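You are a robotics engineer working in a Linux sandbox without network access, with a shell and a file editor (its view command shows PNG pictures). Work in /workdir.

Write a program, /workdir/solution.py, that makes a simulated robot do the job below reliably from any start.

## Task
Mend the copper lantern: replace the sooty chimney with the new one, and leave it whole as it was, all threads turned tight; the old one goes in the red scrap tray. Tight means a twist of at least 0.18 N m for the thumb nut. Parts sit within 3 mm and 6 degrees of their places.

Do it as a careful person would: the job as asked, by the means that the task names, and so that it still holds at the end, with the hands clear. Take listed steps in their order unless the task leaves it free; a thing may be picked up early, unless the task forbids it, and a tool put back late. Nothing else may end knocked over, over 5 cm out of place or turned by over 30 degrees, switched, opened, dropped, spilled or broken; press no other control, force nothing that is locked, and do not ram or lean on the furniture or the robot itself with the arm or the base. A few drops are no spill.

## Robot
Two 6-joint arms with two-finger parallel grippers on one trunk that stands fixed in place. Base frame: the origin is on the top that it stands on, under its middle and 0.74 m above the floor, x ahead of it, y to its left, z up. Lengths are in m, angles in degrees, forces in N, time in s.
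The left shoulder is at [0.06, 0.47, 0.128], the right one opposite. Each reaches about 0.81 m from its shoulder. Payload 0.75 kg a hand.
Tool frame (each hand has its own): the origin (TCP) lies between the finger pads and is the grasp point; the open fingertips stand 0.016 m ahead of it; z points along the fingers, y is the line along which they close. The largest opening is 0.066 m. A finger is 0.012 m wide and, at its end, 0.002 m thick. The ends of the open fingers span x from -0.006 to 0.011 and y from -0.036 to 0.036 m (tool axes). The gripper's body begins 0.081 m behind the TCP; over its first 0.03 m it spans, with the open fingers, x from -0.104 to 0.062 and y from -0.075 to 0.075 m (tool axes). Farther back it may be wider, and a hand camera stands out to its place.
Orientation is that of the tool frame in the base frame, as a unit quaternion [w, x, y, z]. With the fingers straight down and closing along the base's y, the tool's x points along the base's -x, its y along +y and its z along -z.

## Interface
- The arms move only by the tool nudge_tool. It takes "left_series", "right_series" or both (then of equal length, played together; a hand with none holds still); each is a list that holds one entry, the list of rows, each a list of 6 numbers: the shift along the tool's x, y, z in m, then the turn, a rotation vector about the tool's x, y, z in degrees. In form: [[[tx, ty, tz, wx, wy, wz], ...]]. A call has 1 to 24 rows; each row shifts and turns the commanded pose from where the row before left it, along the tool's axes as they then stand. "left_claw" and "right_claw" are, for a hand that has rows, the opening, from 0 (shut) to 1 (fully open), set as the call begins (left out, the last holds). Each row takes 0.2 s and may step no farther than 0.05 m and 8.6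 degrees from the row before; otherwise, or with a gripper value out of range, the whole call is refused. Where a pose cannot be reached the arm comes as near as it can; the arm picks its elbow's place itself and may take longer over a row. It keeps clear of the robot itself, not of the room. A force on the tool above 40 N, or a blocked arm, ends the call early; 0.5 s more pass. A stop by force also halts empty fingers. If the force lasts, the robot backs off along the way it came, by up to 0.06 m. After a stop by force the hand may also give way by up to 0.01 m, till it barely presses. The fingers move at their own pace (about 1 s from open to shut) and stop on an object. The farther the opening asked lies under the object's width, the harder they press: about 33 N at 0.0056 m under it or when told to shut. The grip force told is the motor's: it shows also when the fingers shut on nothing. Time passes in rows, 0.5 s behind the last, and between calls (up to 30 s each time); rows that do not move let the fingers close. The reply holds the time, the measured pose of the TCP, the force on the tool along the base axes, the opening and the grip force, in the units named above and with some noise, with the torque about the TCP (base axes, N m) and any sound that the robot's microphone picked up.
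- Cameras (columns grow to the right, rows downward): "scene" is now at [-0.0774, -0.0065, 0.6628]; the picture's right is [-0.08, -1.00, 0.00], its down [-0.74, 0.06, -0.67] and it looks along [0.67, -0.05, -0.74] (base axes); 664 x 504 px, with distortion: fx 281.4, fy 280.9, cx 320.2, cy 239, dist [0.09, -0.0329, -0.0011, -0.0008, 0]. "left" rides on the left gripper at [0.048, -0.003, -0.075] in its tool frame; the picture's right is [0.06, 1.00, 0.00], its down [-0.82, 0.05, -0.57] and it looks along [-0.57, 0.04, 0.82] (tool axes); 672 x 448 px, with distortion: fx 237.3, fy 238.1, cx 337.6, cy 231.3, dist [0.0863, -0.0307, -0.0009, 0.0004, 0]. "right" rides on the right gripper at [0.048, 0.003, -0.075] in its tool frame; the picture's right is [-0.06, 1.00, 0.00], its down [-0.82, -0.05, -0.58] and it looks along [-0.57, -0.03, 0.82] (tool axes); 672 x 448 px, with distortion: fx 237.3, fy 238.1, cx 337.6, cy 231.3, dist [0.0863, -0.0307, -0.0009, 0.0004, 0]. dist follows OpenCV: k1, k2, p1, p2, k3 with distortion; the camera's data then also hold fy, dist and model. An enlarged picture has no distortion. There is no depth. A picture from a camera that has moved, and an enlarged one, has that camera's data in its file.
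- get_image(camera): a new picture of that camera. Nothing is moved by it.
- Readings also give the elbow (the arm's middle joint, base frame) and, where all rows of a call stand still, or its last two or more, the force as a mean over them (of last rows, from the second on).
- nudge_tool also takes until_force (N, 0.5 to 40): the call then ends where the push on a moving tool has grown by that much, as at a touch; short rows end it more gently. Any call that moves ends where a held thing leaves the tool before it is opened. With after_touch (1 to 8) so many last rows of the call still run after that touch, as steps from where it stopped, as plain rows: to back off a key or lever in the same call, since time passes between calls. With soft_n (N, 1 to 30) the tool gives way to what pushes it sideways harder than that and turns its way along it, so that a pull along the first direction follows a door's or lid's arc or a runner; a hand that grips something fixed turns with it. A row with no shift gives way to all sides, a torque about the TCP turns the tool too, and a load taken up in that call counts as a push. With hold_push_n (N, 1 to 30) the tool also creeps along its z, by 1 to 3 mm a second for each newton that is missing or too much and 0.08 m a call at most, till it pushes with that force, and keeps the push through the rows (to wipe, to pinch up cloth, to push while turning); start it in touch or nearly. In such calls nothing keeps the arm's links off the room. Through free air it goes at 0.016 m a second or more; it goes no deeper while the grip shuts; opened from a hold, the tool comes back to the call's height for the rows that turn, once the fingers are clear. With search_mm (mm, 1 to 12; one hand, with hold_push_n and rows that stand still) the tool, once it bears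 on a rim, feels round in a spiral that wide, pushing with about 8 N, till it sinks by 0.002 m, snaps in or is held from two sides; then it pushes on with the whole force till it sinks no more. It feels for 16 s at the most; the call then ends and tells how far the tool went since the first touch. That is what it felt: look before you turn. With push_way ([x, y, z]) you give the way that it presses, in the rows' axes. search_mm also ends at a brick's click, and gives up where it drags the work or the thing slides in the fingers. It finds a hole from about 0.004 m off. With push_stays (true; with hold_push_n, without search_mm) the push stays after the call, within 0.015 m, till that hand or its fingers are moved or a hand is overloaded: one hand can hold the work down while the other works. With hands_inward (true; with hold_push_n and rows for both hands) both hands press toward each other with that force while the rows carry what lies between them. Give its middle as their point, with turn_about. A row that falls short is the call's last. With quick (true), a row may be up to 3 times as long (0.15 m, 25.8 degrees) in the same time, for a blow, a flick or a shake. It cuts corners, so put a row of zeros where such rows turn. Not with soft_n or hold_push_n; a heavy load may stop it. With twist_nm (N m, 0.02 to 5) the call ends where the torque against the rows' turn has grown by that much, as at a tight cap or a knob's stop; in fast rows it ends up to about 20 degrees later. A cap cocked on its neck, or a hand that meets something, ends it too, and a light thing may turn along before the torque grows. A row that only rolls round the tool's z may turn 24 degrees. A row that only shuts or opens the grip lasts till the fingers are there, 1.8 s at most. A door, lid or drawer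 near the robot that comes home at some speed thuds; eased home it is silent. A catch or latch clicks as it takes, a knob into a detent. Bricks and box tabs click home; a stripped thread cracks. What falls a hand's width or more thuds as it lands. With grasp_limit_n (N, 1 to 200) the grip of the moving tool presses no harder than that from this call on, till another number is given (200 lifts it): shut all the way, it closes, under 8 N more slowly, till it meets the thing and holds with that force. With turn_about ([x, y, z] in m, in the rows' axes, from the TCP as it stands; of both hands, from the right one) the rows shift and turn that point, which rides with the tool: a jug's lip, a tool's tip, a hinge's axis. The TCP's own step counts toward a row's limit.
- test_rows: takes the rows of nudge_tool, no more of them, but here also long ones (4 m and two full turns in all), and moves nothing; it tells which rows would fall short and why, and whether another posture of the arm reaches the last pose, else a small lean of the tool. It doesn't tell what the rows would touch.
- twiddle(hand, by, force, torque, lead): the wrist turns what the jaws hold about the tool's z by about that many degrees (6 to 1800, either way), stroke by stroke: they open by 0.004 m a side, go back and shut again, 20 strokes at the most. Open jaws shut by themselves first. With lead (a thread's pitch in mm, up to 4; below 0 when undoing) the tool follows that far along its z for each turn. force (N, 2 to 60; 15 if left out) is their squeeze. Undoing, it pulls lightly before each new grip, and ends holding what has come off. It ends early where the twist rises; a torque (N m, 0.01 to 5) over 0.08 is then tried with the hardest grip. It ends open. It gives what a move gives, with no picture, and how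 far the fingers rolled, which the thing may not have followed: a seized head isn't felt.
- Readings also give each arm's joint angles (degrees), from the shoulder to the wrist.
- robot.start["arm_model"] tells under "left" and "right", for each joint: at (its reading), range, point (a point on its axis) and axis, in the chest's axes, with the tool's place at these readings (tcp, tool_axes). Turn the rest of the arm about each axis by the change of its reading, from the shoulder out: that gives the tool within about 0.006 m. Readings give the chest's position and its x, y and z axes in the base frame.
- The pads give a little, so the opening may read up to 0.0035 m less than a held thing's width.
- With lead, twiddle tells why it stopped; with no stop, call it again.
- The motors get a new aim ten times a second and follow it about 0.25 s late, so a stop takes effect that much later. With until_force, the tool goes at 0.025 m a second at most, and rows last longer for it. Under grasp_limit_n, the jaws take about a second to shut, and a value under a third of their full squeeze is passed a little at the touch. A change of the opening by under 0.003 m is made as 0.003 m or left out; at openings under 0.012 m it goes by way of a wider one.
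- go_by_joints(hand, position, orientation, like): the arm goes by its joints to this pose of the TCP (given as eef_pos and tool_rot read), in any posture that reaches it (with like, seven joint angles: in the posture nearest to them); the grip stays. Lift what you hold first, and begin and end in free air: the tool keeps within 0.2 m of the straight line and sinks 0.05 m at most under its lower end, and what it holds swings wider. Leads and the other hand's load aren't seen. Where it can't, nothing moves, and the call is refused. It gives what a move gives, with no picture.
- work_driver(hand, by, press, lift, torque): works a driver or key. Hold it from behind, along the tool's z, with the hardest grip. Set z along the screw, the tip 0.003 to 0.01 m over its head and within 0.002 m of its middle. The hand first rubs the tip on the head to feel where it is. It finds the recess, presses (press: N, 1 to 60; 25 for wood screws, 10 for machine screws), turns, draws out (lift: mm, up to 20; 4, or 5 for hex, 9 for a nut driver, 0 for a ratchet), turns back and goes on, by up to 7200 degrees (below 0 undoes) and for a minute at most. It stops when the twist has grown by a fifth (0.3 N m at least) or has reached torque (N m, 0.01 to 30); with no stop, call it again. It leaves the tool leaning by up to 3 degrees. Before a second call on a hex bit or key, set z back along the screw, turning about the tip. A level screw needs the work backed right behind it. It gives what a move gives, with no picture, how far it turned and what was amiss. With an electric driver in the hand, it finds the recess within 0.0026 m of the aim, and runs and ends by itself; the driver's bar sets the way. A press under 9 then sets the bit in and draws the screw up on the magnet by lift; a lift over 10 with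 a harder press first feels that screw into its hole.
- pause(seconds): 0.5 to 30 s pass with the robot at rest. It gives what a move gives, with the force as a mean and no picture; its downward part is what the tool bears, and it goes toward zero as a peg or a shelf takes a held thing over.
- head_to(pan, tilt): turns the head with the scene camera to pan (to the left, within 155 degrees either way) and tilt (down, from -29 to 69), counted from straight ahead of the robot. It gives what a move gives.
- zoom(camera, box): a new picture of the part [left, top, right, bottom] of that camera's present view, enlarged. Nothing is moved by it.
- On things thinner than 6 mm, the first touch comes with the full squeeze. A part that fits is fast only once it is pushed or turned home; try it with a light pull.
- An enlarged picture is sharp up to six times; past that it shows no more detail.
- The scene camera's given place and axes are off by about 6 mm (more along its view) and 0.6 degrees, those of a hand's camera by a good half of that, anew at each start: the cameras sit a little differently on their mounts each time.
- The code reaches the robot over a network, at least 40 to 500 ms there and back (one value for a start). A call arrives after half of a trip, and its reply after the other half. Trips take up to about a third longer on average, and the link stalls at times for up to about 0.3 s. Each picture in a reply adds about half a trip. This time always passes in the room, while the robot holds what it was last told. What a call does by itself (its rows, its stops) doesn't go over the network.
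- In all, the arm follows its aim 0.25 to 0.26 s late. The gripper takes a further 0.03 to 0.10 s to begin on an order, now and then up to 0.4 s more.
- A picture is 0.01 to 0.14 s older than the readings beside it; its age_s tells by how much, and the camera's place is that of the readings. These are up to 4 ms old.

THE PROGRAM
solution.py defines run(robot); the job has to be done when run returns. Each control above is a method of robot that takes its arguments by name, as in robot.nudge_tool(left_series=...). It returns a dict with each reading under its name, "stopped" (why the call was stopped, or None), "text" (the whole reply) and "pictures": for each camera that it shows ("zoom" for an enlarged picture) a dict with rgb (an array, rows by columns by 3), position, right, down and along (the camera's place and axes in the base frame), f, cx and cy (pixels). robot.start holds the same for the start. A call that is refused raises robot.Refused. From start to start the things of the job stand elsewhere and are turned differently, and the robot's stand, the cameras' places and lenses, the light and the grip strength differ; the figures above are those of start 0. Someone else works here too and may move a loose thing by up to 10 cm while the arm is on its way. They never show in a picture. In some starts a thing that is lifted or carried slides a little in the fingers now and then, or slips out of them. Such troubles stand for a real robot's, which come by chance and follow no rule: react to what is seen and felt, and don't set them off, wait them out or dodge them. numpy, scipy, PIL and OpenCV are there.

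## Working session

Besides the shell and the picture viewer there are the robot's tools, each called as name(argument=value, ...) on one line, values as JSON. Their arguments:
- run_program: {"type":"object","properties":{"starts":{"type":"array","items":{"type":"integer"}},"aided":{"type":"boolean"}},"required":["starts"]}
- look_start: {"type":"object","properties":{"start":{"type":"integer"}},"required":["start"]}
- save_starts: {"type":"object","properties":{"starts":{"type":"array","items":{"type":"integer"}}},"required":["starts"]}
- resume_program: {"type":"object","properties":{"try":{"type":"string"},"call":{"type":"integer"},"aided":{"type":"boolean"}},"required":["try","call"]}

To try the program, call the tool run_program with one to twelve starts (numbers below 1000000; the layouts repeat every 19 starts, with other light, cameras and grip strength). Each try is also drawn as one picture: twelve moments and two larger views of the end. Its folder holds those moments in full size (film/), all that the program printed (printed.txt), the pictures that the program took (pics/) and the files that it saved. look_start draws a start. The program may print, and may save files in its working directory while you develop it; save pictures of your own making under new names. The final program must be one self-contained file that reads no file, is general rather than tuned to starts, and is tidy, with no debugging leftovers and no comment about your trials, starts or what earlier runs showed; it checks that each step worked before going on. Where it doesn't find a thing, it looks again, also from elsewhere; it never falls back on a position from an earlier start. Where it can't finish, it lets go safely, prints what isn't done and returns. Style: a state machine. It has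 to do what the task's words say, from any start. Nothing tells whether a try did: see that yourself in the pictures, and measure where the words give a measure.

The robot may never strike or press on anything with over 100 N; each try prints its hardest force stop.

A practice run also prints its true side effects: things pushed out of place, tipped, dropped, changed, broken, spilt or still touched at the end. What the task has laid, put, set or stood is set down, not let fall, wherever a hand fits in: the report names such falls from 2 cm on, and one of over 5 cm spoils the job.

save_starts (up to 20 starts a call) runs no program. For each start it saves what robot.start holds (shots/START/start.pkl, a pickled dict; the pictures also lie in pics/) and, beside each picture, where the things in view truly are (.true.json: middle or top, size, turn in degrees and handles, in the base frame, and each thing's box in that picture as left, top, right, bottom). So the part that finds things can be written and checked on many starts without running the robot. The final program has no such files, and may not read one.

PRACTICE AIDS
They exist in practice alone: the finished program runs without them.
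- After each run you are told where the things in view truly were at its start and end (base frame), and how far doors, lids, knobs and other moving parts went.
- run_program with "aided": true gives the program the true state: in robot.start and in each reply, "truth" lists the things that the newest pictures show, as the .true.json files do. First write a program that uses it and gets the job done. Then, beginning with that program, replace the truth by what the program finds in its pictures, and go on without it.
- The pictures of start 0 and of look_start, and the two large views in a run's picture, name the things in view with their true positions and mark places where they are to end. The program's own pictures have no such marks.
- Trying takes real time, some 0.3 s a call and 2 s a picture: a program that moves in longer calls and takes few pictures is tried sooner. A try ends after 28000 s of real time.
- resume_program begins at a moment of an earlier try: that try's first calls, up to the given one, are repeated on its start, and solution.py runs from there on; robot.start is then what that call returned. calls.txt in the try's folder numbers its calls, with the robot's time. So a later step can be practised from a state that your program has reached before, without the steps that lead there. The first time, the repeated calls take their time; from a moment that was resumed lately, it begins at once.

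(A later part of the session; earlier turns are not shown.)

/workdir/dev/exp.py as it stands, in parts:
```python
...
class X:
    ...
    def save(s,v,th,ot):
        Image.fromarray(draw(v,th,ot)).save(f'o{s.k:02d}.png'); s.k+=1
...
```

```bash
cd /workdir; sed -n 286,380p src/f_hand.py; tail -30 runs/045_start178/calls.txt | cut -c1-150; ls runs/045_start178/pics | tail -22
```

```text
        """The pose behind a grasp in which the fingertips stand that far above the part."""
        return tool @ pose([0, 0, -max(min(part.shape.top - part.grip, 1.7 * part.width), 8 * MM) - 2 * MM - above])

    # Picking and placing

    def creep(self, target, step=2.5 * MM, firm=3.5 * MM, led=False):
        """Inches up or down the vertical through the target, or as the rods lead. False if something bears."""
        way = np.sign(target[2, 3] - self.tool[2, 3])
        ahead = 0.0
        for _ in range(60):
            before, height = self.joints, self.tool[2, 3]
            left = way * (target[2, 3] - height)
            if left < 0.8 * MM:
                return True
            asked = ahead + min(step if ahead == 0 else step / 2, left)
            self.inch(pose([*(self.tool if led else target)[:2, 3], height + way * asked], target))
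            gone = way * (self.tool[2, 3] - height)
            ahead = asked - max(gone, 0)
            if ahead > firm or (way < 0 and ahead > 1.5 * MM and self.force[2] > 9):
                break
            if abs(gone) > 0.5 * asked:
                self.learn(before)
                ahead = 0.0
        return False

    def touch_down(self, rest):
        """Sinks until something bears, and once more if the joints may only have stuck. False if that is well above the pose rest."""
        low = shifted(rest, -14 * MM * UP)
        self.creep(shifted(rest, 6 * MM * UP), firm=8 * MM)
        if not self.creep(low) and (self.force[2] < 9 or self.tool[2, 3] > rest[2, 3] + 3 * MM):
            self.creep(low)
        return self.tool[2, 3] < rest[2, 3] + 12 * MM

    def wiggle(self, reach=3 * MM):
        """Rocks the wrist so that the fingertips sweep to and fro, in one level direction after another, and twist."""
        rates = self.chain.jacobian(self.joints, PINCH[:3, 3])[[0, 1, 5], 3:]
        moves = [reach * (np.sin(k * np.pi / 4) * rot(UP * (k // 8) * 75 * DEG)[:, 0] + 7 * np.sin(k * np.pi * 5 / 24) * UP)
                 for k in range(1, 49)]
        self.send([self.aim + np.r_[0, 0, 0, np.linalg.solve(rates, move)] for move in moves])

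    def shut(self, part, squeeze):
        self.relax(4, opening=0, grasp_limit_n=squeeze)
        if not self.feels(part):
            part.doubted = part.base is None
            raise Trouble(f"the fingers missed the {part.name}")

    def feels(self, part):
        return abs(self.width + 0.5 * MM - part.width) < 3 * MM

    def above_seat(self, part, side=1):
        """How far the highest side of a part (with side -1, its lowest) is above its seat."""
        miss = inv(self.world.foot.pose @ part.seat) @ part.pose
        return miss[2, 3] + side * (np.sin(tilt(miss)) * part.width / 2 if part.round else abs(miss[2, 0]) * ROD_X * MM)

    def seated(self, part):
        """Whether a part is in its place in the lantern, a nut anywhere on its thread."""
        limit = {YOKE: LEDGE / 2, NUT: THREAD + 3.3 * MM}.get(part.shape, 3.3 * MM)
        return part.base is self.world.foot and not part.askew and self.above_seat(part) < limit

    def seize(self, part, grasp):
        """Closes in on a part by sight and grips it; grasp() is the pose for that."""
        self.travel(self.hover(part, grasp()), part.opening)
        self.look(part, 20 * MM)
        self.settle(self.hover(part, grasp(), 3 * MM), 1.2 * MM, 2 * MM, 4)
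        self.look(part)
        self.settle(grasp() @ pose([0, 0, -2 * MM]), 1.5 * MM, 3 * MM, 2)
        self.settle(grasp(), 0.8 * MM, 1 * MM, 5)
        self.shut(part, part.squeeze)

    def rod_grasps(self):
        """Poses on the lantern for gripping its nearer rod, low down so that a pull does not tip it; the straightest first."""
        foot = self.world.foot
        outward = self.outward(foot.pose) - bearing(foot.pose[:3, 0])
        off = wrap(outward, np.pi)
        rod = upright([0, 0, 0], outward - off) @ pose([-ROD_X * MM, 0, 0])
        return [rod @ foot.grasp(yaw, 75 * DEG) for yaw in sorted(np.radians(range(-35, 36, 5)), key=lambda yaw: abs(yaw - off))]

    def pull(self, goal, grasp):
        """Draws the lantern, which is too heavy to lift, over the board to goal."""
        foot = self.world.foot
        step = inv(foot.pose) @ goal
        self.seize(foot, lambda: foot.pose @ grasp)
        self.slide(step)
        self.release(foot)

    def push(self, goal):
        """Pushes the lantern over the board to goal, with both open fingertips against its foot."""
        foot = self.world.foot
        way = gap(np.eye(4), inv(foot.pose) @ goal)
        step = upright(way[:3], np.clip(way[5], -10 * DEG, 10 * DEG))
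        touch = upright([0, 0, 0], bearing(step[:3, 3])) @ pose([-58 * MM, 0, 26 * MM], fingers_down(0, 58 * DEG)) @ inv(PINCH)
        back = -unit(step[:3, 3])
        self.travel(foot.pose @ shifted(touch, 30 * MM * back + 15 * MM * UP), WIDEST)
        self.look(foot, 25 * MM)
        self.settle(foot.pose @ shifted(touch, 6 * MM * back), 2 * MM, 2 * MM, 4)
333 469.8 s zoom
334 470.3 s zoom
335 472.1 s go_by_joints
336 473.1 s nudge_tool
337 474.3 s nudge_tool
338 477.1 s nudge_tool
339 477.2 s zoom
340 477.5 s zoom
341 480.1 s zoom
342 481.6 s zoom
343 483.4 s zoom
344 486.0 s zoom
345 488.1 s zoom
346 492.4 s nudge_tool
347 492.4 s zoom
348 493.0 s zoom
349 495.4 s nudge_tool
350 495.4 s zoom
351 495.9 s zoom
352 498.6 s nudge_tool
353 498.7 s zoom
354 499.1 s zoom
355 499.6 s zoom
356 501.0 s nudge_tool
357 501.0 s zoom
358 501.6 s zoom
359 503.6 s go_by_joints
360 504.6 s nudge_tool
361 505.8 s nudge_tool
362 508.6 s nudge_tool
387_zoom.json
387_zoom.png
388_zoom.json
388_zoom.png
390_zoom.json
390_zoom.png
391_zoom.json
391_zoom.png
393_zoom.json
393_zoom.png
394_zoom.json
394_zoom.png
396_zoom.json
396_zoom.png
397_zoom.json
397_zoom.png
398_zoom.json
398_zoom.png
401_zoom.json
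401_zoom.png
402_zoom.json
402_zoom.png
```

```bash
cd /workdir; cat src/d_arm.py; cat full.py
```

```text
from c_vision import *
# ----------------------------------------------------------------------------
# The arms
# ----------------------------------------------------------------------------

JOINTS = [0, 1, 3, 4, 5, 6]
WIDEST = 66 * MM
LEAST_ELBOW = 20 * DEG
USUAL_SAG = np.radians([0, 1.0, 0.9, 0, -0.1, 0])

# How far the joints may truly be off their readings (variances): throughout, and from posture to posture.
LASTING_ERROR = np.diag(np.radians([0, 0.6, 0.7, 2.5, 2.2, 1.7]) ** 2)
PASSING_ERROR = np.diag(np.radians([0, 0.15, 0.15, 0.4, 0.4, 0.4]) ** 2)


class Trouble(Exception):
    """A step did not work out."""


class Chain:
    """The kinematics of one arm whose joints are off their readings by offsets."""

    def __init__(self, start, name):
        model, chest = start["arm_model"][name], np.array(start["chest position"])
        self.rest, self.offsets = np.radians(model["at"])[JOINTS], np.zeros(6)
        self.low, self.high = (np.radians(model["range"])[JOINTS] + [2 * DEG, -2 * DEG]).T
        self.low[2] = LEAST_ELBOW
        self.points = np.array(model["point"])[JOINTS] + chest
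        self.axes = unit(np.array(model["axis"])[JOINTS])
        self.tool = pose(model["tcp"] + chest, Rotation.from_matrix(np.array(model["tool_axes"]).T).as_matrix())
        self.shoulder, elbow, wrist = self.points[[1, 2, 4]]
        self.lengths = norm(elbow - self.shoulder), norm(wrist - elbow)
        self.wrist = apply(inv(self.tool), wrist)
        self.zero = self.rest[:3] - self.angles_to(wrist)

    def angles_to(self, wrist):
        way, (a, b) = wrist - self.shoulder, self.lengths
        d = norm(way)
        return np.array([self.axes[0, 2] * bearing(way),
                         np.arccos(way[2] / d) - np.arccos((a * a + d * d - b * b) / (2 * a * d)),
                         np.arccos((d * d - a * a - b * b) / (2 * a * b))])

    def links(self, joints):
        """The tool's pose, and a point on each joint's axis and its direction."""
        T, points, axes = np.eye(4), [], []
        for point, axis, angle in zip(self.points, self.axes, joints + self.offsets - self.rest):
            points.append(apply(T, point))
            axes.append(T[:3, :3] @ axis)
            turn = rot(axis * angle)
            T = T @ pose(point - turn @ point, turn)
        return T @ self.tool, np.array(points), np.array(axes)

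    def forward(self, joints):
        return self.links(joints)[0]

    def jacobian(self, joints, point=(0, 0, 0)):
        T, points, axes = self.links(joints)
        return np.vstack([np.cross(axes, apply(T, point) - points).T, axes.T])

    def spare_reach(self, target):
        return sum(self.lengths) - norm(apply(target, self.wrist) - self.shoulder)

    def inverse(self, target, like=None):
        """The joints that reach the target with the elbow up, and with the wrist bent the same way as in like; or None."""
        if not 0 < self.spare_reach(target) < 0.48:
            return None
        joints = np.r_[self.zero + self.angles_to(apply(target, self.wrist)), 0, 0, 0]
        straight, _, axes = self.links(joints - self.offsets)
        signs = np.sign(np.einsum("ij,ji->i", axes[3:], straight[:3, [2, 1, 2]]))
        joints[3:] = signs * Rotation.from_matrix(straight[:3, :3].T @ target[:3, :3]).as_euler("ZYZ")
        if abs(joints[3]) > 110 * DEG if like is None else like[4] < 0:
            joints[3:] = wrap(joints[3:] * [1, -1, 1] + [np.pi, 0, np.pi])
        joints -= self.offsets
        joints += np.linalg.lstsq(self.jacobian(joints), gap(self.forward(joints), target), rcond=1e-3)[0]
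        return joints if np.all((joints > self.low) & (joints < self.high)) else None


class Arm:
    """Drives one arm. Each joint rests within its play of aim + sag; both are learnt as it moves."""

    def __init__(self, robot, name):
        self.robot, self.name = robot, name
        self.motors, self.chain = Chain(robot.start, name), Chain(robot.start, name)
        self.take(robot.start)
        self.aim = self.joints - USUAL_SAG
        self.sag = USUAL_SAG.copy()
        self.play = np.radians([0.3, 0.55, 0.3, 0.1, 0.1, 0.3])
        self.errors = self.next_errors = np.zeros(6), LASTING_ERROR

    def take(self, reply):
        self.reply = reply
        joints = np.radians(reply[self.name + "_joint angles"])[JOINTS]
        miss = reply[self.name + "_eef_pos"] - self.motors.forward(joints)[:3, 3]
        rate = self.motors.jacobian(joints)[:3]
        self.joints = joints + rate.T @ np.linalg.solve(rate @ rate.T + 0.005 * np.eye(3), miss)
        self.read = self.motors.forward(self.joints)
        self.width, self.squeeze = reply[self.name + "_grip_width"], reply[self.name + "_gripper_force"]
        self.force = np.array(reply[self.name + "_contact_force"])
        self.torque = np.array(reply[self.name + "_wrist_torque"])

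    @property
    def tool(self):
        return self.chain.forward(self.joints)

    def correct(self, point, miss):
        """Sets the joints' offsets so that a point that rides with the tool rises and tilts by miss (a Kalman step)."""
        mean, doubt = self.errors
        rates = self.chain.jacobian(self.joints, point)[2:5]
        gain = rates.T @ np.linalg.inv(rates @ (doubt + PASSING_ERROR) @ rates.T)
        step = gain @ (miss + rates @ (self.chain.offsets - mean))
        self.chain.offsets = mean + (doubt + PASSING_ERROR) @ step
        self.next_errors = mean + doubt @ step, doubt - doubt @ gain @ rates @ doubt + 0.03 * PASSING_ERROR

    def move_on(self):
        """Keeps what the last correction in this posture says about the lasting offsets, and drops the rest."""
        self.errors = self.next_errors
        self.chain.offsets = self.errors[0]

    def joints_for(self, tool, near=True):
        joints = self.chain.inverse(tool, self.joints if near else None)
        if joints is None:
            raise Trouble("a pose is out of reach")
        return joints

    def send(self, aims, opening=None, **options):
        """Commands these joint angles, one row each."""
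        if opening is not None:
            options[self.name + "_claw"] = float(np.clip(opening / WIDEST, 0, 1))
        for first in range(0, len(aims), 24):
            batch = [self.aim] + list(aims[first:first + 24])
            poses = [self.motors.forward(joints) for joints in batch]
            steps = [inv(a) @ b for a, b in zip(poses, poses[1:])]
            options[self.name + "_series"] = [[np.r_[step[:3, 3], rotvec(step) / DEG].tolist() for step in steps]]
            self.take(self.robot.nudge_tool(**options))
            self.aim = batch[-1]
            if self.reply["stopped"]:
                self.aim = self.joints.copy()
                raise Trouble(self.reply["stopped"])
            if "out of reach" in self.reply["text"]:
                self.aim = self.joints - self.sag
                raise Trouble("the arm fell short of a pose")

    def jump(self, joints):
        """Commands a posture that is close by outright, so that the aim is known whatever it was."""
        read = self.motors.forward(joints)
        x, y, z, w = Rotation.from_matrix(read[:3, :3]).as_quat()
        self.take(self.robot.go_by_joints(hand=self.name, position=read[:3, 3].tolist(), orientation=[w, x, y, z],
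                                          like=np.insert(joints / DEG, 2, 0).tolist()))
        self.aim, self.sag = joints, USUAL_SAG.copy()

    def learn(self, before):
        moved, lag = self.joints - before, self.joints - self.aim
        share = 0.0 if abs(moved).max() > 5 * DEG else 0.35
        for j in range(6):
            way = np.sign(moved[j]) if abs(moved[j]) > 0.12 * DEG else np.sign(self.sag[j] - lag[j])
            extra = way * (self.sag[j] - lag[j]) - self.play[j]
            if abs(moved[j]) > 0.12 * DEG or extra > 0:
                self.sag[j] -= 0.7 * (1 - share) * way * extra
                self.play[j] = np.clip(self.play[j] + 0.7 * share * extra, 0, 2 * DEG)

    def follow(self, track, **options):
        """Leads the joints along a track of close postures, each aimed at from the far side of its play."""
        before = last = self.joints
        aims = [self.aim]
        for joints in track:
            way = np.sign(joints - last)
            aims.append(np.where(abs(joints - last) > 1e-6, joints - self.sag + way * self.play, aims[-1]))
            last = joints
        self.send(aims[1:], **options)
        self.learn(before)

    def sweep(self, joints, speed=0.035, **options):
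        """Goes to a posture, all joints together. Rows cannot lead through a straight wrist, so it jumps past that."""
        start, way = self.joints, joints - self.joints
        if start[4] * joints[4] < 0:
            before, after = np.clip((abs(start[4]) + np.array([-8, 8]) * DEG) / abs(way[4]), 0, 1)
            self.sweep(start + before * way, speed, **options)
            self.jump(start + after * way)
            way = joints - self.joints
        rates = [self.chain.jacobian(self.joints + part * way) @ way for part in np.linspace(0, 1, 5)]
        rows = max(max(norm(rate[:3]) / speed, norm(rate[3:]) / (6.5 * DEG)) for rate in rates)
        self.follow([self.joints + part * way for part in eased(rows)], **options)

    def glide(self, target, speed=0.012, **options):
        """Goes to a pose in a straight line."""
        start = self.tool
        way = gap(start, target)
        rows = max(norm(way[:3]) / speed, norm(way[3:]) / (5 * DEG))
        self.follow([self.joints_for(between(start, target, share)) for share in eased(rows)], **options)

    def inch(self, target):
        """One small move toward the target, leaving alone the joints that need not move."""
        weights = np.array([1 / (0.2 * MM)] * 2 + [1 / (0.4 * MM)] + [1 / (0.5 * DEG)] * 3)
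        jacobian = weights[:, None] * self.chain.jacobian(self.joints)
        miss = weights * gap(self.tool, target)
        free = np.ones(6, bool)
        for _ in range(2):
            step, part = np.zeros(6), jacobian[:, free]
            step[free] = np.linalg.solve(part.T @ part + np.eye(free.sum()) / (1.5 * DEG) ** 2, part.T @ miss)
            free &= np.abs(step) > 0.03 * DEG
        aim = np.where(step != 0, self.joints + step - self.sag + np.sign(step) * self.play, self.aim)
        self.send([self.aim + 0.7 * (aim - self.aim), aim])

    def settle(self, target, across=0.6 * MM, along=1.0 * MM, tries=8):
        """Closes in on a pose in free air, to within these distances across and along the vertical."""
        for _ in range(tries):
            miss = gap(self.tool, target)
            if norm(miss[:2]) < across and abs(miss[2]) < along and norm(miss[3:]) < 0.8 * DEG:
                return
            before = self.joints
            if norm(miss[:3]) > 6 * MM or norm(miss[3:]) > 3 * DEG:
                self.glide(target)
            else:
                self.inch(target)
                self.learn(before)

    def relax(self, rows=2, **options):
        """Stays, with each joint's aim in the middle of its play so that the tool presses on nothing."""
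        self.send([self.joints - self.sag] * rows, **options)

    def roll(self, angle, rate=20 * DEG, **options):
        count = int(np.ceil(abs(angle) / rate))
        self.send([self.aim + np.eye(6)[5] * angle * (k + 1) / count for k in range(count)], **options)


def steerable(joints, bend=10 * DEG):
    """Whether there is a posture, and its wrist is bent enough for rows to steer it."""
    return joints is not None and abs(joints[4]) > bend


def eased(rows):
    """Shares of a way that takes about that many rows at full speed, starting and ending gently."""
    speeds = np.r_[0.4, np.ones(max(int(np.ceil(rows - 1)), 0)), 0.5, 0.15]
    return np.cumsum(speeds) / speeds.sum()
import sys; sys.path[:0]=['/workdir/dev']
from h import *
def run(robot):
    robot,J=resume(robot)
    try: J.run(State.DECIDE if J.ready else State.PREPARE)
    except Exception: flush('end'); print(traceback.format_exc()[-1500:])
```

```bash
cd /workdir; python - <<'E'
from PIL import Image
import glob
fs=[f'runs/045_start178/pics/{k}_zoom.png' for k in (393,394,396,397,398,401,402,391)]
ims=[Image.open(f) for f in fs]
W=Image.new('RGB',(1600,640))
for i,im in enumerate(ims):
    im.thumbnail((400,320)); W.paste(im,((i%4)*400,(i//4)*320))
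W.save('v/m178.png')
E
cat dev/h.py | head -120; cat dev/mkall.py | head -80
```

```text
"""Dev harness: traces hands, saves overlays, checkpoints."""
import sys,pickle,time,traceback; sys.path[:0]=['/workdir/src','/workdir/dev']
from g_job import *
import c_vision
from rec import Rec
from PIL import Image
np.set_printoptions(suppress=True,linewidth=200,precision=1)
LIMIT=float(open('/workdir/dev/limit').read())
S=dict(k=0,fits=[],views=None,robot=None)
def f6(g): return np.r_[g[:3]/MM,g[3:]/DEG].round(1)
def wrapm(cls,name,after=None,before=None):
    f=getattr(cls,name)
    def g(self,*a,**k):
        if before: before(self,*a,**k)
        r=None
        try: r=f(self,*a,**k); return r
        finally:
            if after: after(self,r,*a,**k)
    setattr(cls,name,g)
def sent(A,r,aims,opening=None,**o):
    assert A.reply['time']<S.setdefault('t0',A.reply['time'])+LIMIT,'time limit'
    R=A.reply; who=[f.name for f in traceback.extract_stack() if f.name not in('g','sent','follow','inch')][-2:]
    ex=[l for l in R['text'].split('\n') if not l.startswith(('left_','right_','time','chest','head','right joints','left joints'))]
    print(f"  #{S['robot'].n} {R['time']} {A.name[0]} {'/'.join(who)} {len(aims)}",(A.tool[:3,3]/MM).round(1),'lag',((A.joints-A.aim)/DEG).round(1),'F',A.force,'Tz',A.torque[2],'w',round(A.width/MM,1),*ex)
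def fitted(v,r,things,others,frame,spread,search=0,*a,**k):
    if r is not None: S['fits'].append((v,v.pose.copy(),things,others,frame,spread,search,r))
def flush(tag):
    F=S['fits']; S['fits']=[]
    if not F: return
    v=F[-1][0]; im=v.rgb.copy(); keep=v.pose; best={}
    for f in F:
        key=tuple(id(t[0]) for t in f[2])
        if f[0] is v and (key not in best or f[-1][1]>best[key][-1][1]): best[key]=f
    rec=[]
    for (_,P,things,others,frame,spread,search,(M,sh)),col in zip(best.values(),[(0,255,0),(0,255,255),(255,0,255)]*3):
        v.pose=P; p,_=v.edge_points([(s,M@T) for s,T in things],others,spacing=5)
        for u in np.round(v.project(p)).astype(int): im[u[1],u[0]]=col
        tag+=f' {sh:.2f}'; print('      fit',S['k'],len(p),round(sh,2),f6(gap(frame,M@frame)))
        nm=lambda L:[(NAMES.get(id(s)),T) for s,T in L]
        rec.append(dict(pose=P,things=nm(things),others=nm(others),frame=frame,spread=spread,search=search,M=M,share=sh))
    v.pose=keep
    cv2.putText(im,f"{S['k']} {tag}",(3,14),0,0.5,(255,255,0),1)
    Image.fromarray(im).save(f"o{S['k']:03d}.jpg",quality=92,subsampling=0)
    pickle.dump(dict(k=S['k'],tag=tag,call=S['robot'].n,png=cv2.imencode('.png',v.rgb)[1],f=v.f,centre=v.centre,fits=rec),S['views']); S['views'].flush()
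    S['k']+=1
def looked(A,r,part,*a,**k):
    flush(part.name); t=getattr(S['robot'],'last',{}).get('truth')
    if t:
        p=A.held or part; L=[x for x in (t['things'] if isinstance(t,dict) else t) if 'centre' in x]; c=apply(p.pose,p.shape.middle)
        M=sorted([x for x in L if p.name in x['name'] and 'leaf' not in x['name']],key=lambda x:norm(c-x['centre']))[:1]+[x for x in L if x['name']=='lantern foot' and p is not A.world.foot]
        print('      true',*[f"{(np.array(x['centre'])/MM).round().astype(int)} t{x.get('tilt')}" for x in M])
    print('    look',part.name,(part.pose[:3,3]/MM).round(1),round(bearing(part.pose[:3,0])/DEG,1),'dq',(A.chain.offsets[1:]/DEG).round(1),
      *(['held',(A.held.local[:3,3]/MM).round(1),(A.held.local[:2,2]/DEG).round(1),'to seat',f6(gap(A.held.seat,inv(A.world.foot.pose)@A.held.pose))[:3]] if A.held else []),*(['local',f6(gap(part.seat,part.local))[:3],round(tilt(part.local)/DEG,1)] if part.base is A.world.foot else []))
import b_shapes
NAMES={id(v):k for k,v in vars(b_shapes).items() if isinstance(v,Shape)}
for k in(-1,1): NAMES[id(FINGERS[k])]=f'FINGERS[{k}]'; NAMES[id(FINGER_EDGES[k])]=f'FINGER_EDGES[{k}]'
wrapm(Arm,'send',sent); wrapm(View,'fit',fitted); wrapm(Hand,'look',looked)
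wrapm(Hand,'calibrate',lambda A,r:(flush('calib'),print('calib',f6(gap(A.given,A.mount)))))
def t0(*a,**k): S['t']=time.process_time()
wrapm(Hand,'travel',lambda A,r,*a,**k:print('    travel',round(time.process_time()-S['t'],1),'s'),t0)
wrapm(Hand,'pick',None,lambda A,p,y,l:print('PICK',p.name,(p.pose[:3,3]/MM).round(),'yaw',round(wrap(bearing((p.pose@p.grasp(y,0))[:3,0])+np.pi-A.outward(p.pose))/DEG),'lean',round(l/DEG)))
wrapm(Hand,'place',None,lambda A,g,y,b=None:print('PLACE',A.held.name,(g[:3,3]/MM).round(),b and b.name,'yaw',round(wrap(bearing(((b.pose@g) if b else g)[:3,0])+y-A.outward((b.pose@g) if b else g))/DEG)))
for n in('pull','push'): wrapm(Hand,n,None,lambda A,g,*a:print('SLIDE',(A.world.foot.pose[:3,3]/MM).round(),'to',(g[:3,3]/MM).round(),*[round(bearing(T[:3,2])/DEG) for T in a]))
for n in('unscrew','run_down','tighten'):
    if hasattr(Hand,n): wrapm(Hand,n,None,lambda A,p,*a,n=n:print(n.upper(),round(p.seat[0,3]/MM)))
def truths(p):
    t=S['robot'].last.get('truth'); t=t['things'] if isinstance(t,dict) else t or []
    return [f"{(np.array(x['centre'])/MM).round().astype(int)} t{x.get('tilt')}" for x in t if 'centre' in x and p.name in x['name'] and 'leaf' not in x['name']]
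wrapm(Search,'find',lambda s,r,p:(flush('find '+p.name),print('FIND','hand' if isinstance(s.camera,Hand) else 'head',f"o{S['k']-1}",p.name,r,*([(apply(p.pose,p.shape.middle)/MM).round().astype(int),f't{tilt(p.pose)/DEG:.0f}'] if r else []),'true',*truths(p))))
wrapm(Hand,'gather',lambda A,r,p:print('GATHER',p.name,'lean',round(np.arccos(-A.tool[2,2])/DEG),'w',A.width))
wrapm(Hand,'let_go',None,lambda A,l,b:l is None and print('UNLOADED',A.held.name,(A.held.pose[:3,3]/MM).round(),'tilt',round(tilt(A.held.pose)/DEG)))
wrapm(Camera,'picture',None,lambda *a:flush('-'))
class P(pickle.Pickler):
    def persistent_id(s,o):
        if o is S['robot']: return 'robot'
        if isinstance(o,Shape): return NAMES[id(o)]
class U(pickle.Unpickler):
    def persistent_load(s,n): return S['robot'] if n=='robot' else eval(n)
View.__getstate__=lambda v:{k:x for k,x in vars(v).items() if k not in('rgb','tones')}
def keep(obj):
    n=S['robot'].n; P(open(f'{n}.st','wb')).dump(obj); print('KEEP',n)
def begin(robot,state=None):
    S['robot']=robot=Rec(robot); sys.stdout=open('dbg.txt','w',buffering=1); S['views']=open('views.pkl','wb'); S['k']=0; S.pop('t0',0); S['rec']=0
    if not state: return robot,None
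    robot.n=int(state.split('/')[1])
    return robot,U(open(f'/workdir/runs/{state}.st','rb')).load()
def from_truth(W,robot):
    T={t['name']:t for t in (robot.start['truth']['things'] if isinstance(robot.start['truth'],dict) else robot.start['truth'])}
    for p,n in ((W.foot,'brass yoke'),(W.new,'new chimney'),(W.tray,'scrap')): p.put(upright([*T[n].get('centre',T[n].get('top'))[:2],.01],T[n]['yaw']*DEG))
def snap(R,part,tag='snap'):
    g=R.world.group(part)
    v=R.picture(np.vstack([apply(p.pose,p.shape.points) for p in g]),10*MM)
    v.fit([(p.shape,p.pose) for p in g],R.world.shapes(g)+R.fingers(R.tool,R.width),pose(apply(part.pose,part.shape.middle)),[6*MM]*3+[1*DEG]*3,10*MM); flush(tag+' '+part.name)

def entered(J):
    flush('-')
    if S['robot'] is not None and S.get('views'): keep(J)
wrapm(Job,'decide',lambda J,r:print('=====',r and r.name,J.hand.reply['time'],'cpu',round(time.process_time())),entered)
for n in('survey','recover','give_up'): wrapm(Job,n,None,lambda J,n=n:print('=====',n,J.hand.reply['time']))
def counted(J):
    S['rec']=S.get('rec',0)+1; assert S['rec']<S.get('most',10),'too many troubles'
wrapm(Job,'recover',None,counted)
wrapm(Job,'gauge_yoke',lambda J,r:(flush('gauge'),print('GAUGE',f6(gap(J.world.yoke.seat,J.world.yoke.local)),[(x['centre'][2],x['tilt']) for x in (lambda t:t['things'] if isinstance(t,dict) else t or [])(S['robot'].last.get('truth')) if 'yoke' in x['name']])))
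wrapm(Hand,'shake_down',None,lambda *a:print('SHAKE'))
wrapm(Search,'misses',lambda s,r,p:r and print('MISSES',p.name))
wrapm(Hand,'turn_nut',lambda A,r,n,a,firm=False:r is not None and print('    twist',round(a/DEG),round(r,3),'h',round(A.above_seat(n)/MM,2)))
def resume(robot):
    import glob
    t=robot.start['time']
    if t<1: robot,_=begin(robot); return robot,Job(robot)
    C=[]
    for f in sorted(glob.glob('/workdir/runs/*/*.st'),reverse=True):
        try: r=U(open(f,'rb')).load().hand.reply
        except Exception: continue
        C.append((max(abs(r['time']-t)-8,0)+300*norm(np.subtract(r['right_eef_pos'],robot.start['right_eef_pos'])),f[14:-3]))
    m,name=min(C,key=lambda c:round(c[0],2)); print('resumed',name,round(m,2))
    robot,J=begin(robot,name)
    for p,q in zip(J.world.parts,World().parts): vars(p).update({k:v for k,v in vars(q).items() if k not in('base','local','doubted','fallen','yaw')})
    for k,v in dict(ready=True,regrip=False,drags={},tightened=[],troubles=Counter()).items(): vars(J).setdefault(k,v)
    vars(J.hand).setdefault('free_twists',[])
import sys; sys.path[:0]=['/workdir/dev']
from mock import *
import io,os
LAY[2]=((.325,0),(.479,.076,-16),(.355,.147)); LAY[16]=((.255,-.071),(.481,.014,45),(.4,.077))
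def one(k):
    os.makedirs(f'/tmp/mk{k}',exist_ok=True); os.chdir(f'/tmp/mk{k}')
    J=job(k); so=sys.stdout; sys.stdout=b=io.StringIO(); t=time.time(); e=''
    def stop(): raise AssertionError('ok')
    J.run_down=stop
    try: J.run()
    except AssertionError as x: e=str(x)
    except Exception: e=traceback.format_exc()[-700:]
    sys.stdout=so; L=b.getvalue().split('\n')
    print(k,'moves',sum(l.startswith('PICK') for l in L),'leans',[l.split()[-1] for l in L if l.startswith('PICK') and not l.endswith(' 0')],'jumps',sum(l.startswith('JUMP') for l in L),'straight',sum(l.startswith('STRAIGHT') for l in L),'cpu',round(time.time()-t),e,*[l for l in L if l.split(' ')[0].endswith(':')],flush=True)
if __name__=='__main__':
    from multiprocessing import Pool
    cv2.setNumThreads(1); Pool(2).map(one,[int(x) for x in sys.argv[1:]] or sorted(LAY),1)
```

View /workdir/v/m178.png

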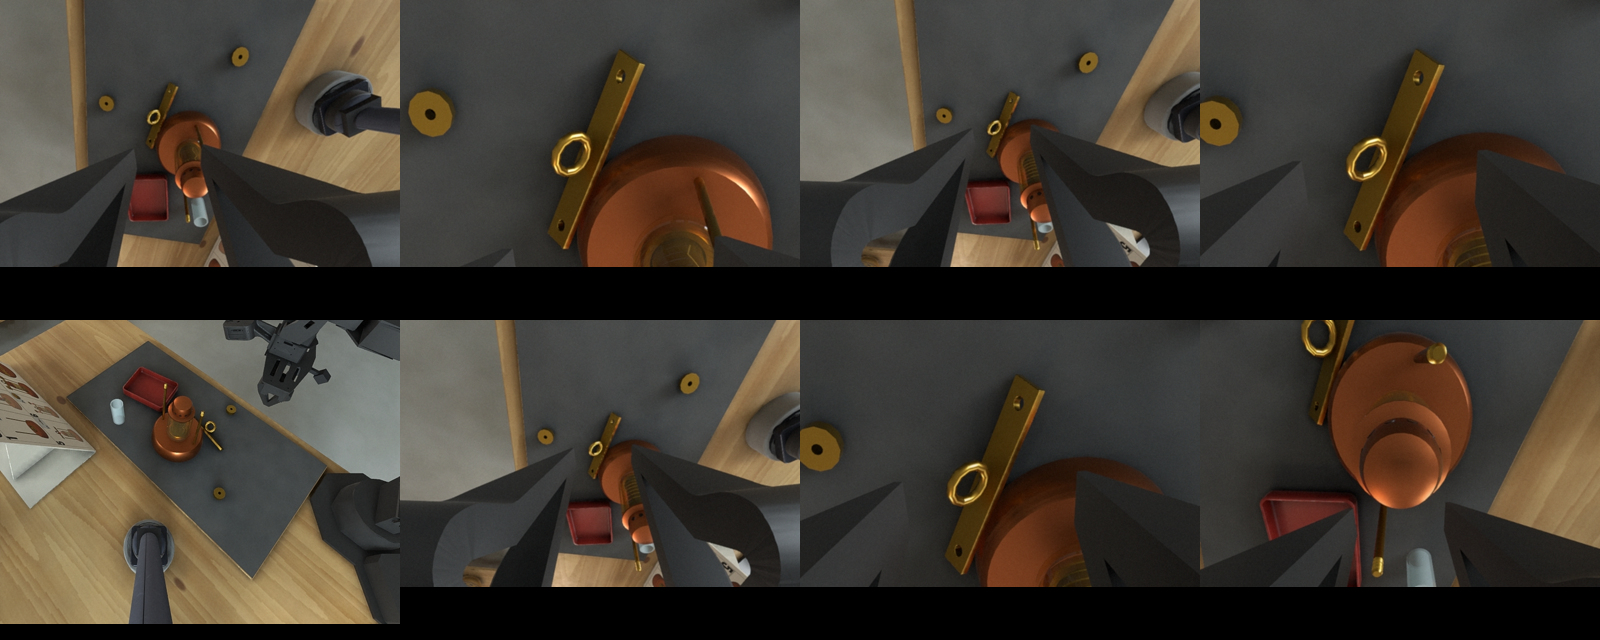

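```bash
cd /workdir; cat dev/mock.py; cat src/a_geom.py | sed -n 36,95p; ls dev; cat gremlin2.py | head -60
```

```text
"""Kinematic mock: no pictures; the world model is taken as true. Tests planning and control flow."""
import sys,pickle,time; sys.path[:0]=['/workdir/src','/workdir/dev']
import h
from h import *
LAY={0:((.29,-.035),(.417,.212,143),(.379,.052)),1:((.255,-.071),(.481,.014,45),(.392,.112)),3:((.255,-.071),(.416,.033,23),(.232,.058)),4:((.325,0),(.552,.085,45),(.4,.071)),
5:((.255,-.071),(.392,.013,57),(.332,.092)),6:((.255,-.071),(.481,.014,45),(.39,.066)),7:((.255,-.071),(.406,-.004,59),(.311,.081)),8:((.29,-.035),(.413,.151,127),(.18,-.062)),9:((.255,-.071),(.359,.136,8),(.138,-.12)),
10:((.255,-.071),(.481,.014,45),(.416,.104)),11:((.255,-.071),(.481,.014,45),(.348,.106)),12:((.325,0),(.552,.085,45),(.418,.097)),13:((.255,-.071),(.417,.011,114),(.266,.103)),15:((.255,-.071),(.481,.014,45),(.375,.093)),
17:((.255,-.071),(.42,.028,148),(.281,.088)),18:((.255,-.071),(.481,.014,45),(.322,.027))}
class Mock:
    class Refused(Exception): pass
    def __init__(s): s.start=pickle.load(open('/workdir/shots/7/start.pkl','rb')); s.n=0
    def __getattr__(s,n): return lambda **k:dict(s.start,stopped=None,text='')
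def send(A,aims,opening=None,**o):
    for a,b in zip([A.aim]+list(aims),aims): assert abs(a-b).max()<30*DEG,(a/DEG,b/DEG)
    if min(abs(a[4]) for a in aims)<6*DEG: print('STRAIGHT',(aims[-1]/DEG).round())
    P=[A.motors.forward(j) for j in [A.aim]+list(aims)]
    for a,b in zip(P,P[1:]):
        d=inv(a)@b; r=rotvec(d)/DEG
        assert norm(d[:3,3])<.05 and (norm(r)<8.6 or (norm(r[:2])<.05 and abs(r[2])<24)),(d[:3,3],r)
    A.aim=aims[-1]; e=A.aim+USUAL_SAG-A.joints; j=A.joints+np.sign(e)*np.maximum(abs(e)-np.radians([.3,.55,.3,.1,.1,.3]),0); r=A.chain.forward(j); W=A.world; A.robot.n+=1
    if A.held:
        p=A.held; T=r@p.local; z=.01
        if p is not W.foot and norm((inv(W.foot.pose@p.seat)@T)[:2,3])<.004: z=.01+p.seat[2,3]+(THREAD if p.shape is NUT else 0)
        if apply(T,p.shape.points)[:,2].min()<z-.001 and r[2,3]<A.read[2,3]: j,r=A.joints,A.read
    A.joints,A.read=j,r; A.torque=np.zeros(3)
    if opening: A.width=opening
def jump(A,j):
    if norm(j-A.joints)>1e-6: print('JUMP',(A.joints/DEG).round(),(j/DEG).round())
    A.aim=j; A.sag=USUAL_SAG.copy(); A.joints=j+USUAL_SAG*.5; A.read=A.chain.forward(A.joints)
def shut(A,p,f): A.width=p.width
tn=Hand.turn_nut
def turn_nut(A,nut,a,firm=False):
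    tn(A,nut,a,firm); A.torque[2]=.5*(A.above_seat(nut)<1e-5); return A.torque[2]
Arm.send=send; Hand.shut=shut; Hand.turn_nut=turn_nut; Arm.jump=jump; Hand.calibrate=Hand.look=Hand.fit_held=Hand.picture=lambda *a,**k:1
Hand.fit_part=lambda A,v,p,*a:(p.pose,1)
import g_job
def job(k):
    f,t,n=LAY[k]; F=upright([*f,.01],45*DEG); g_job.find_board=lambda v:F@pose([0,-.04,0]); J=Job(Mock()); W=J.world
    T={W.foot:F,W.tray:upright([*t[:2],.01],t[2]*DEG),W.new:upright([*n,.01])}
    class Se:
        def __init__(s,*a): pass
        def misses(s,p): T.update({q:q.pose for q in W.parts if q.known}); return False
        def find(s,p,*a): p.put(T[p]); return True
    sv=J.survey
    def survey(): T.update({q:q.pose for q in W.parts if q.known}); return sv()
    J.survey=survey
    import f_hand; f_hand.Search=g_job.Search=Se; return J
def gauge(J):
    J.park(J.hand); y=J.world.yoke; J.g=getattr(J,'g',0)+1
    y.put(y.seat@pose([0,0,.001],rot([0,{1:.07,2:-.07}.get(J.g,0),0])),J.world.foot)
Job.gauge_yoke=gauge; Job.lantern_view=Job.seek_in_lantern=lambda *a:None


def inv(T):
    return pose(-T[:3, :3].T @ T[:3, 3], T[:3, :3].T)


def apply(T, points):
    return np.asarray(points, float) @ T[:3, :3].T + T[:3, 3]


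def shifted(T, by):
    return pose(T[:3, 3] + by, T)


def norm(vector):
    return float(np.linalg.norm(vector))


def unit(vectors):
    return vectors / np.maximum(np.linalg.norm(vectors, axis=-1, keepdims=True), 1e-12)


def wrap(angle, period=2 * np.pi):
    return (angle + period / 2) % period - period / 2


def bearing(vector):
    return float(np.arctan2(vector[1], vector[0]))


def tilt(T):
    return float(np.arccos(np.clip(T[2, 2], -1, 1)))


def upright(place, yaw=0.0):
    return pose(place, rot(UP * yaw))


def fingers_down(yaw, lean=0.0):
    """Tool axes with the camera facing along yaw and the fingers leaning that way from straight down."""
    return rot(UP * yaw) @ rot([0, -lean, 0]) @ np.diag([-1.0, 1.0, -1.0])


def gap(start, end):
    """The shift and the turn, in the base's axes, that lead from one pose to another."""
    return np.r_[end[:3, 3] - start[:3, 3], rotvec(end[:3, :3] @ start[:3, :3].T)]


def between(start, end, share):
    way = share * gap(start, end)
    return pose(start[:3, 3] + way[:3], rot(way[3:]) @ start[:3, :3])


def grid(length, width, pitch):
    """Level points all over a rectangle around the origin."""
    xs, ys = (np.linspace(-size / 2, size / 2, round(size / pitch) + 1) for size in (length, width))
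    return np.array([[x, y, 0.0] for x in xs for y in ys])
__pycache__
bundle.py
dv.py
ed.py
evs.py
exp.py
finds.py
fit_all.py
fit_chim.py
fit_foot.py
fit_tray.py
glances.py
h.py
hyp.py
ident.py
kin.py
limit
mk.py
mk_fallen.py
mk_risk.py
mk_route.py
mkall.py
mkp.py
mkset.py
mock.py
nutq.py
off.py
offb.py
offb2.py
plot.py
rec.py
rp.py
rt.py
seekset.py
sel.py
sel2.py
sk.py
sk2.py
slide_test.py
sv.py
unused.py
import sys; sys.path[:0]=['/workdir/dev']
from h import *
G=dict(doom=None,n=0)
def picked(A,r,part,grasp):
    lo,hi={NUT:(52,75),YOKE:(8,90)}.get(part.shape,(8,75))
    G['doom']=G['rng'].uniform(lo,hi)*MM if A.held and not part.fallen and G['rng'].random()<(.1 if G.get('last') is part else G['p'].get(part.shape,.6)) else None
wrapm(Hand,'pick_up',picked)
follow=Arm.follow
def spoil(A,track,**o):
    if A.held and G['doom'] is not None and traceback.extract_stack()[-2].name=='sweep':
        P=np.array([(A.chain.forward(j)@A.held.local)[:2,3] for j in [A.joints]+list(track)]); d=np.linalg.norm(P-A.world.foot.pose[:2,3],axis=1)-G['doom']
        c=np.flatnonzero(d[:-1]*d[1:]<0)
        if len(c):
            k=int(c[0]); J=[A.joints]+list(track); G['doom']=None
            follow(A,list(track[:k])+[J[k]+(J[k+1]-J[k])*d[k]/(d[k]-d[k+1])],**o)
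            G['last']=p=A.held; G['n']+=1
            print('GREMLIN',p.name,((inv(A.world.foot.pose)@p.pose)[:3,3]/MM).round(),'tilt',round(tilt(p.pose)/DEG))
            A.relax(3,opening=A.width+6*MM); A.relax(5,opening=0)
            raise Trouble(f"gremlin {G['n']}")
    follow(A,track,**o)
Arm.follow=spoil
def run(robot):
    G.update(doom=None,n=0,rng=np.random.default_rng(int(robot.start['pictures']['scene']['rgb'].sum())),p={NUT:.2,YOKE:.3,COWL:.4,GLOBE:.5})
    robot,J=resume(robot); S['most']=16
    def stop(): raise AssertionError('enough')
    J.__class__.run_down=lambda J:stop()
    try: J.run(State.DECIDE if J.ready else State.PREPARE)
    except Exception: flush('end'); print(traceback.format_exc()[-1500:])
```

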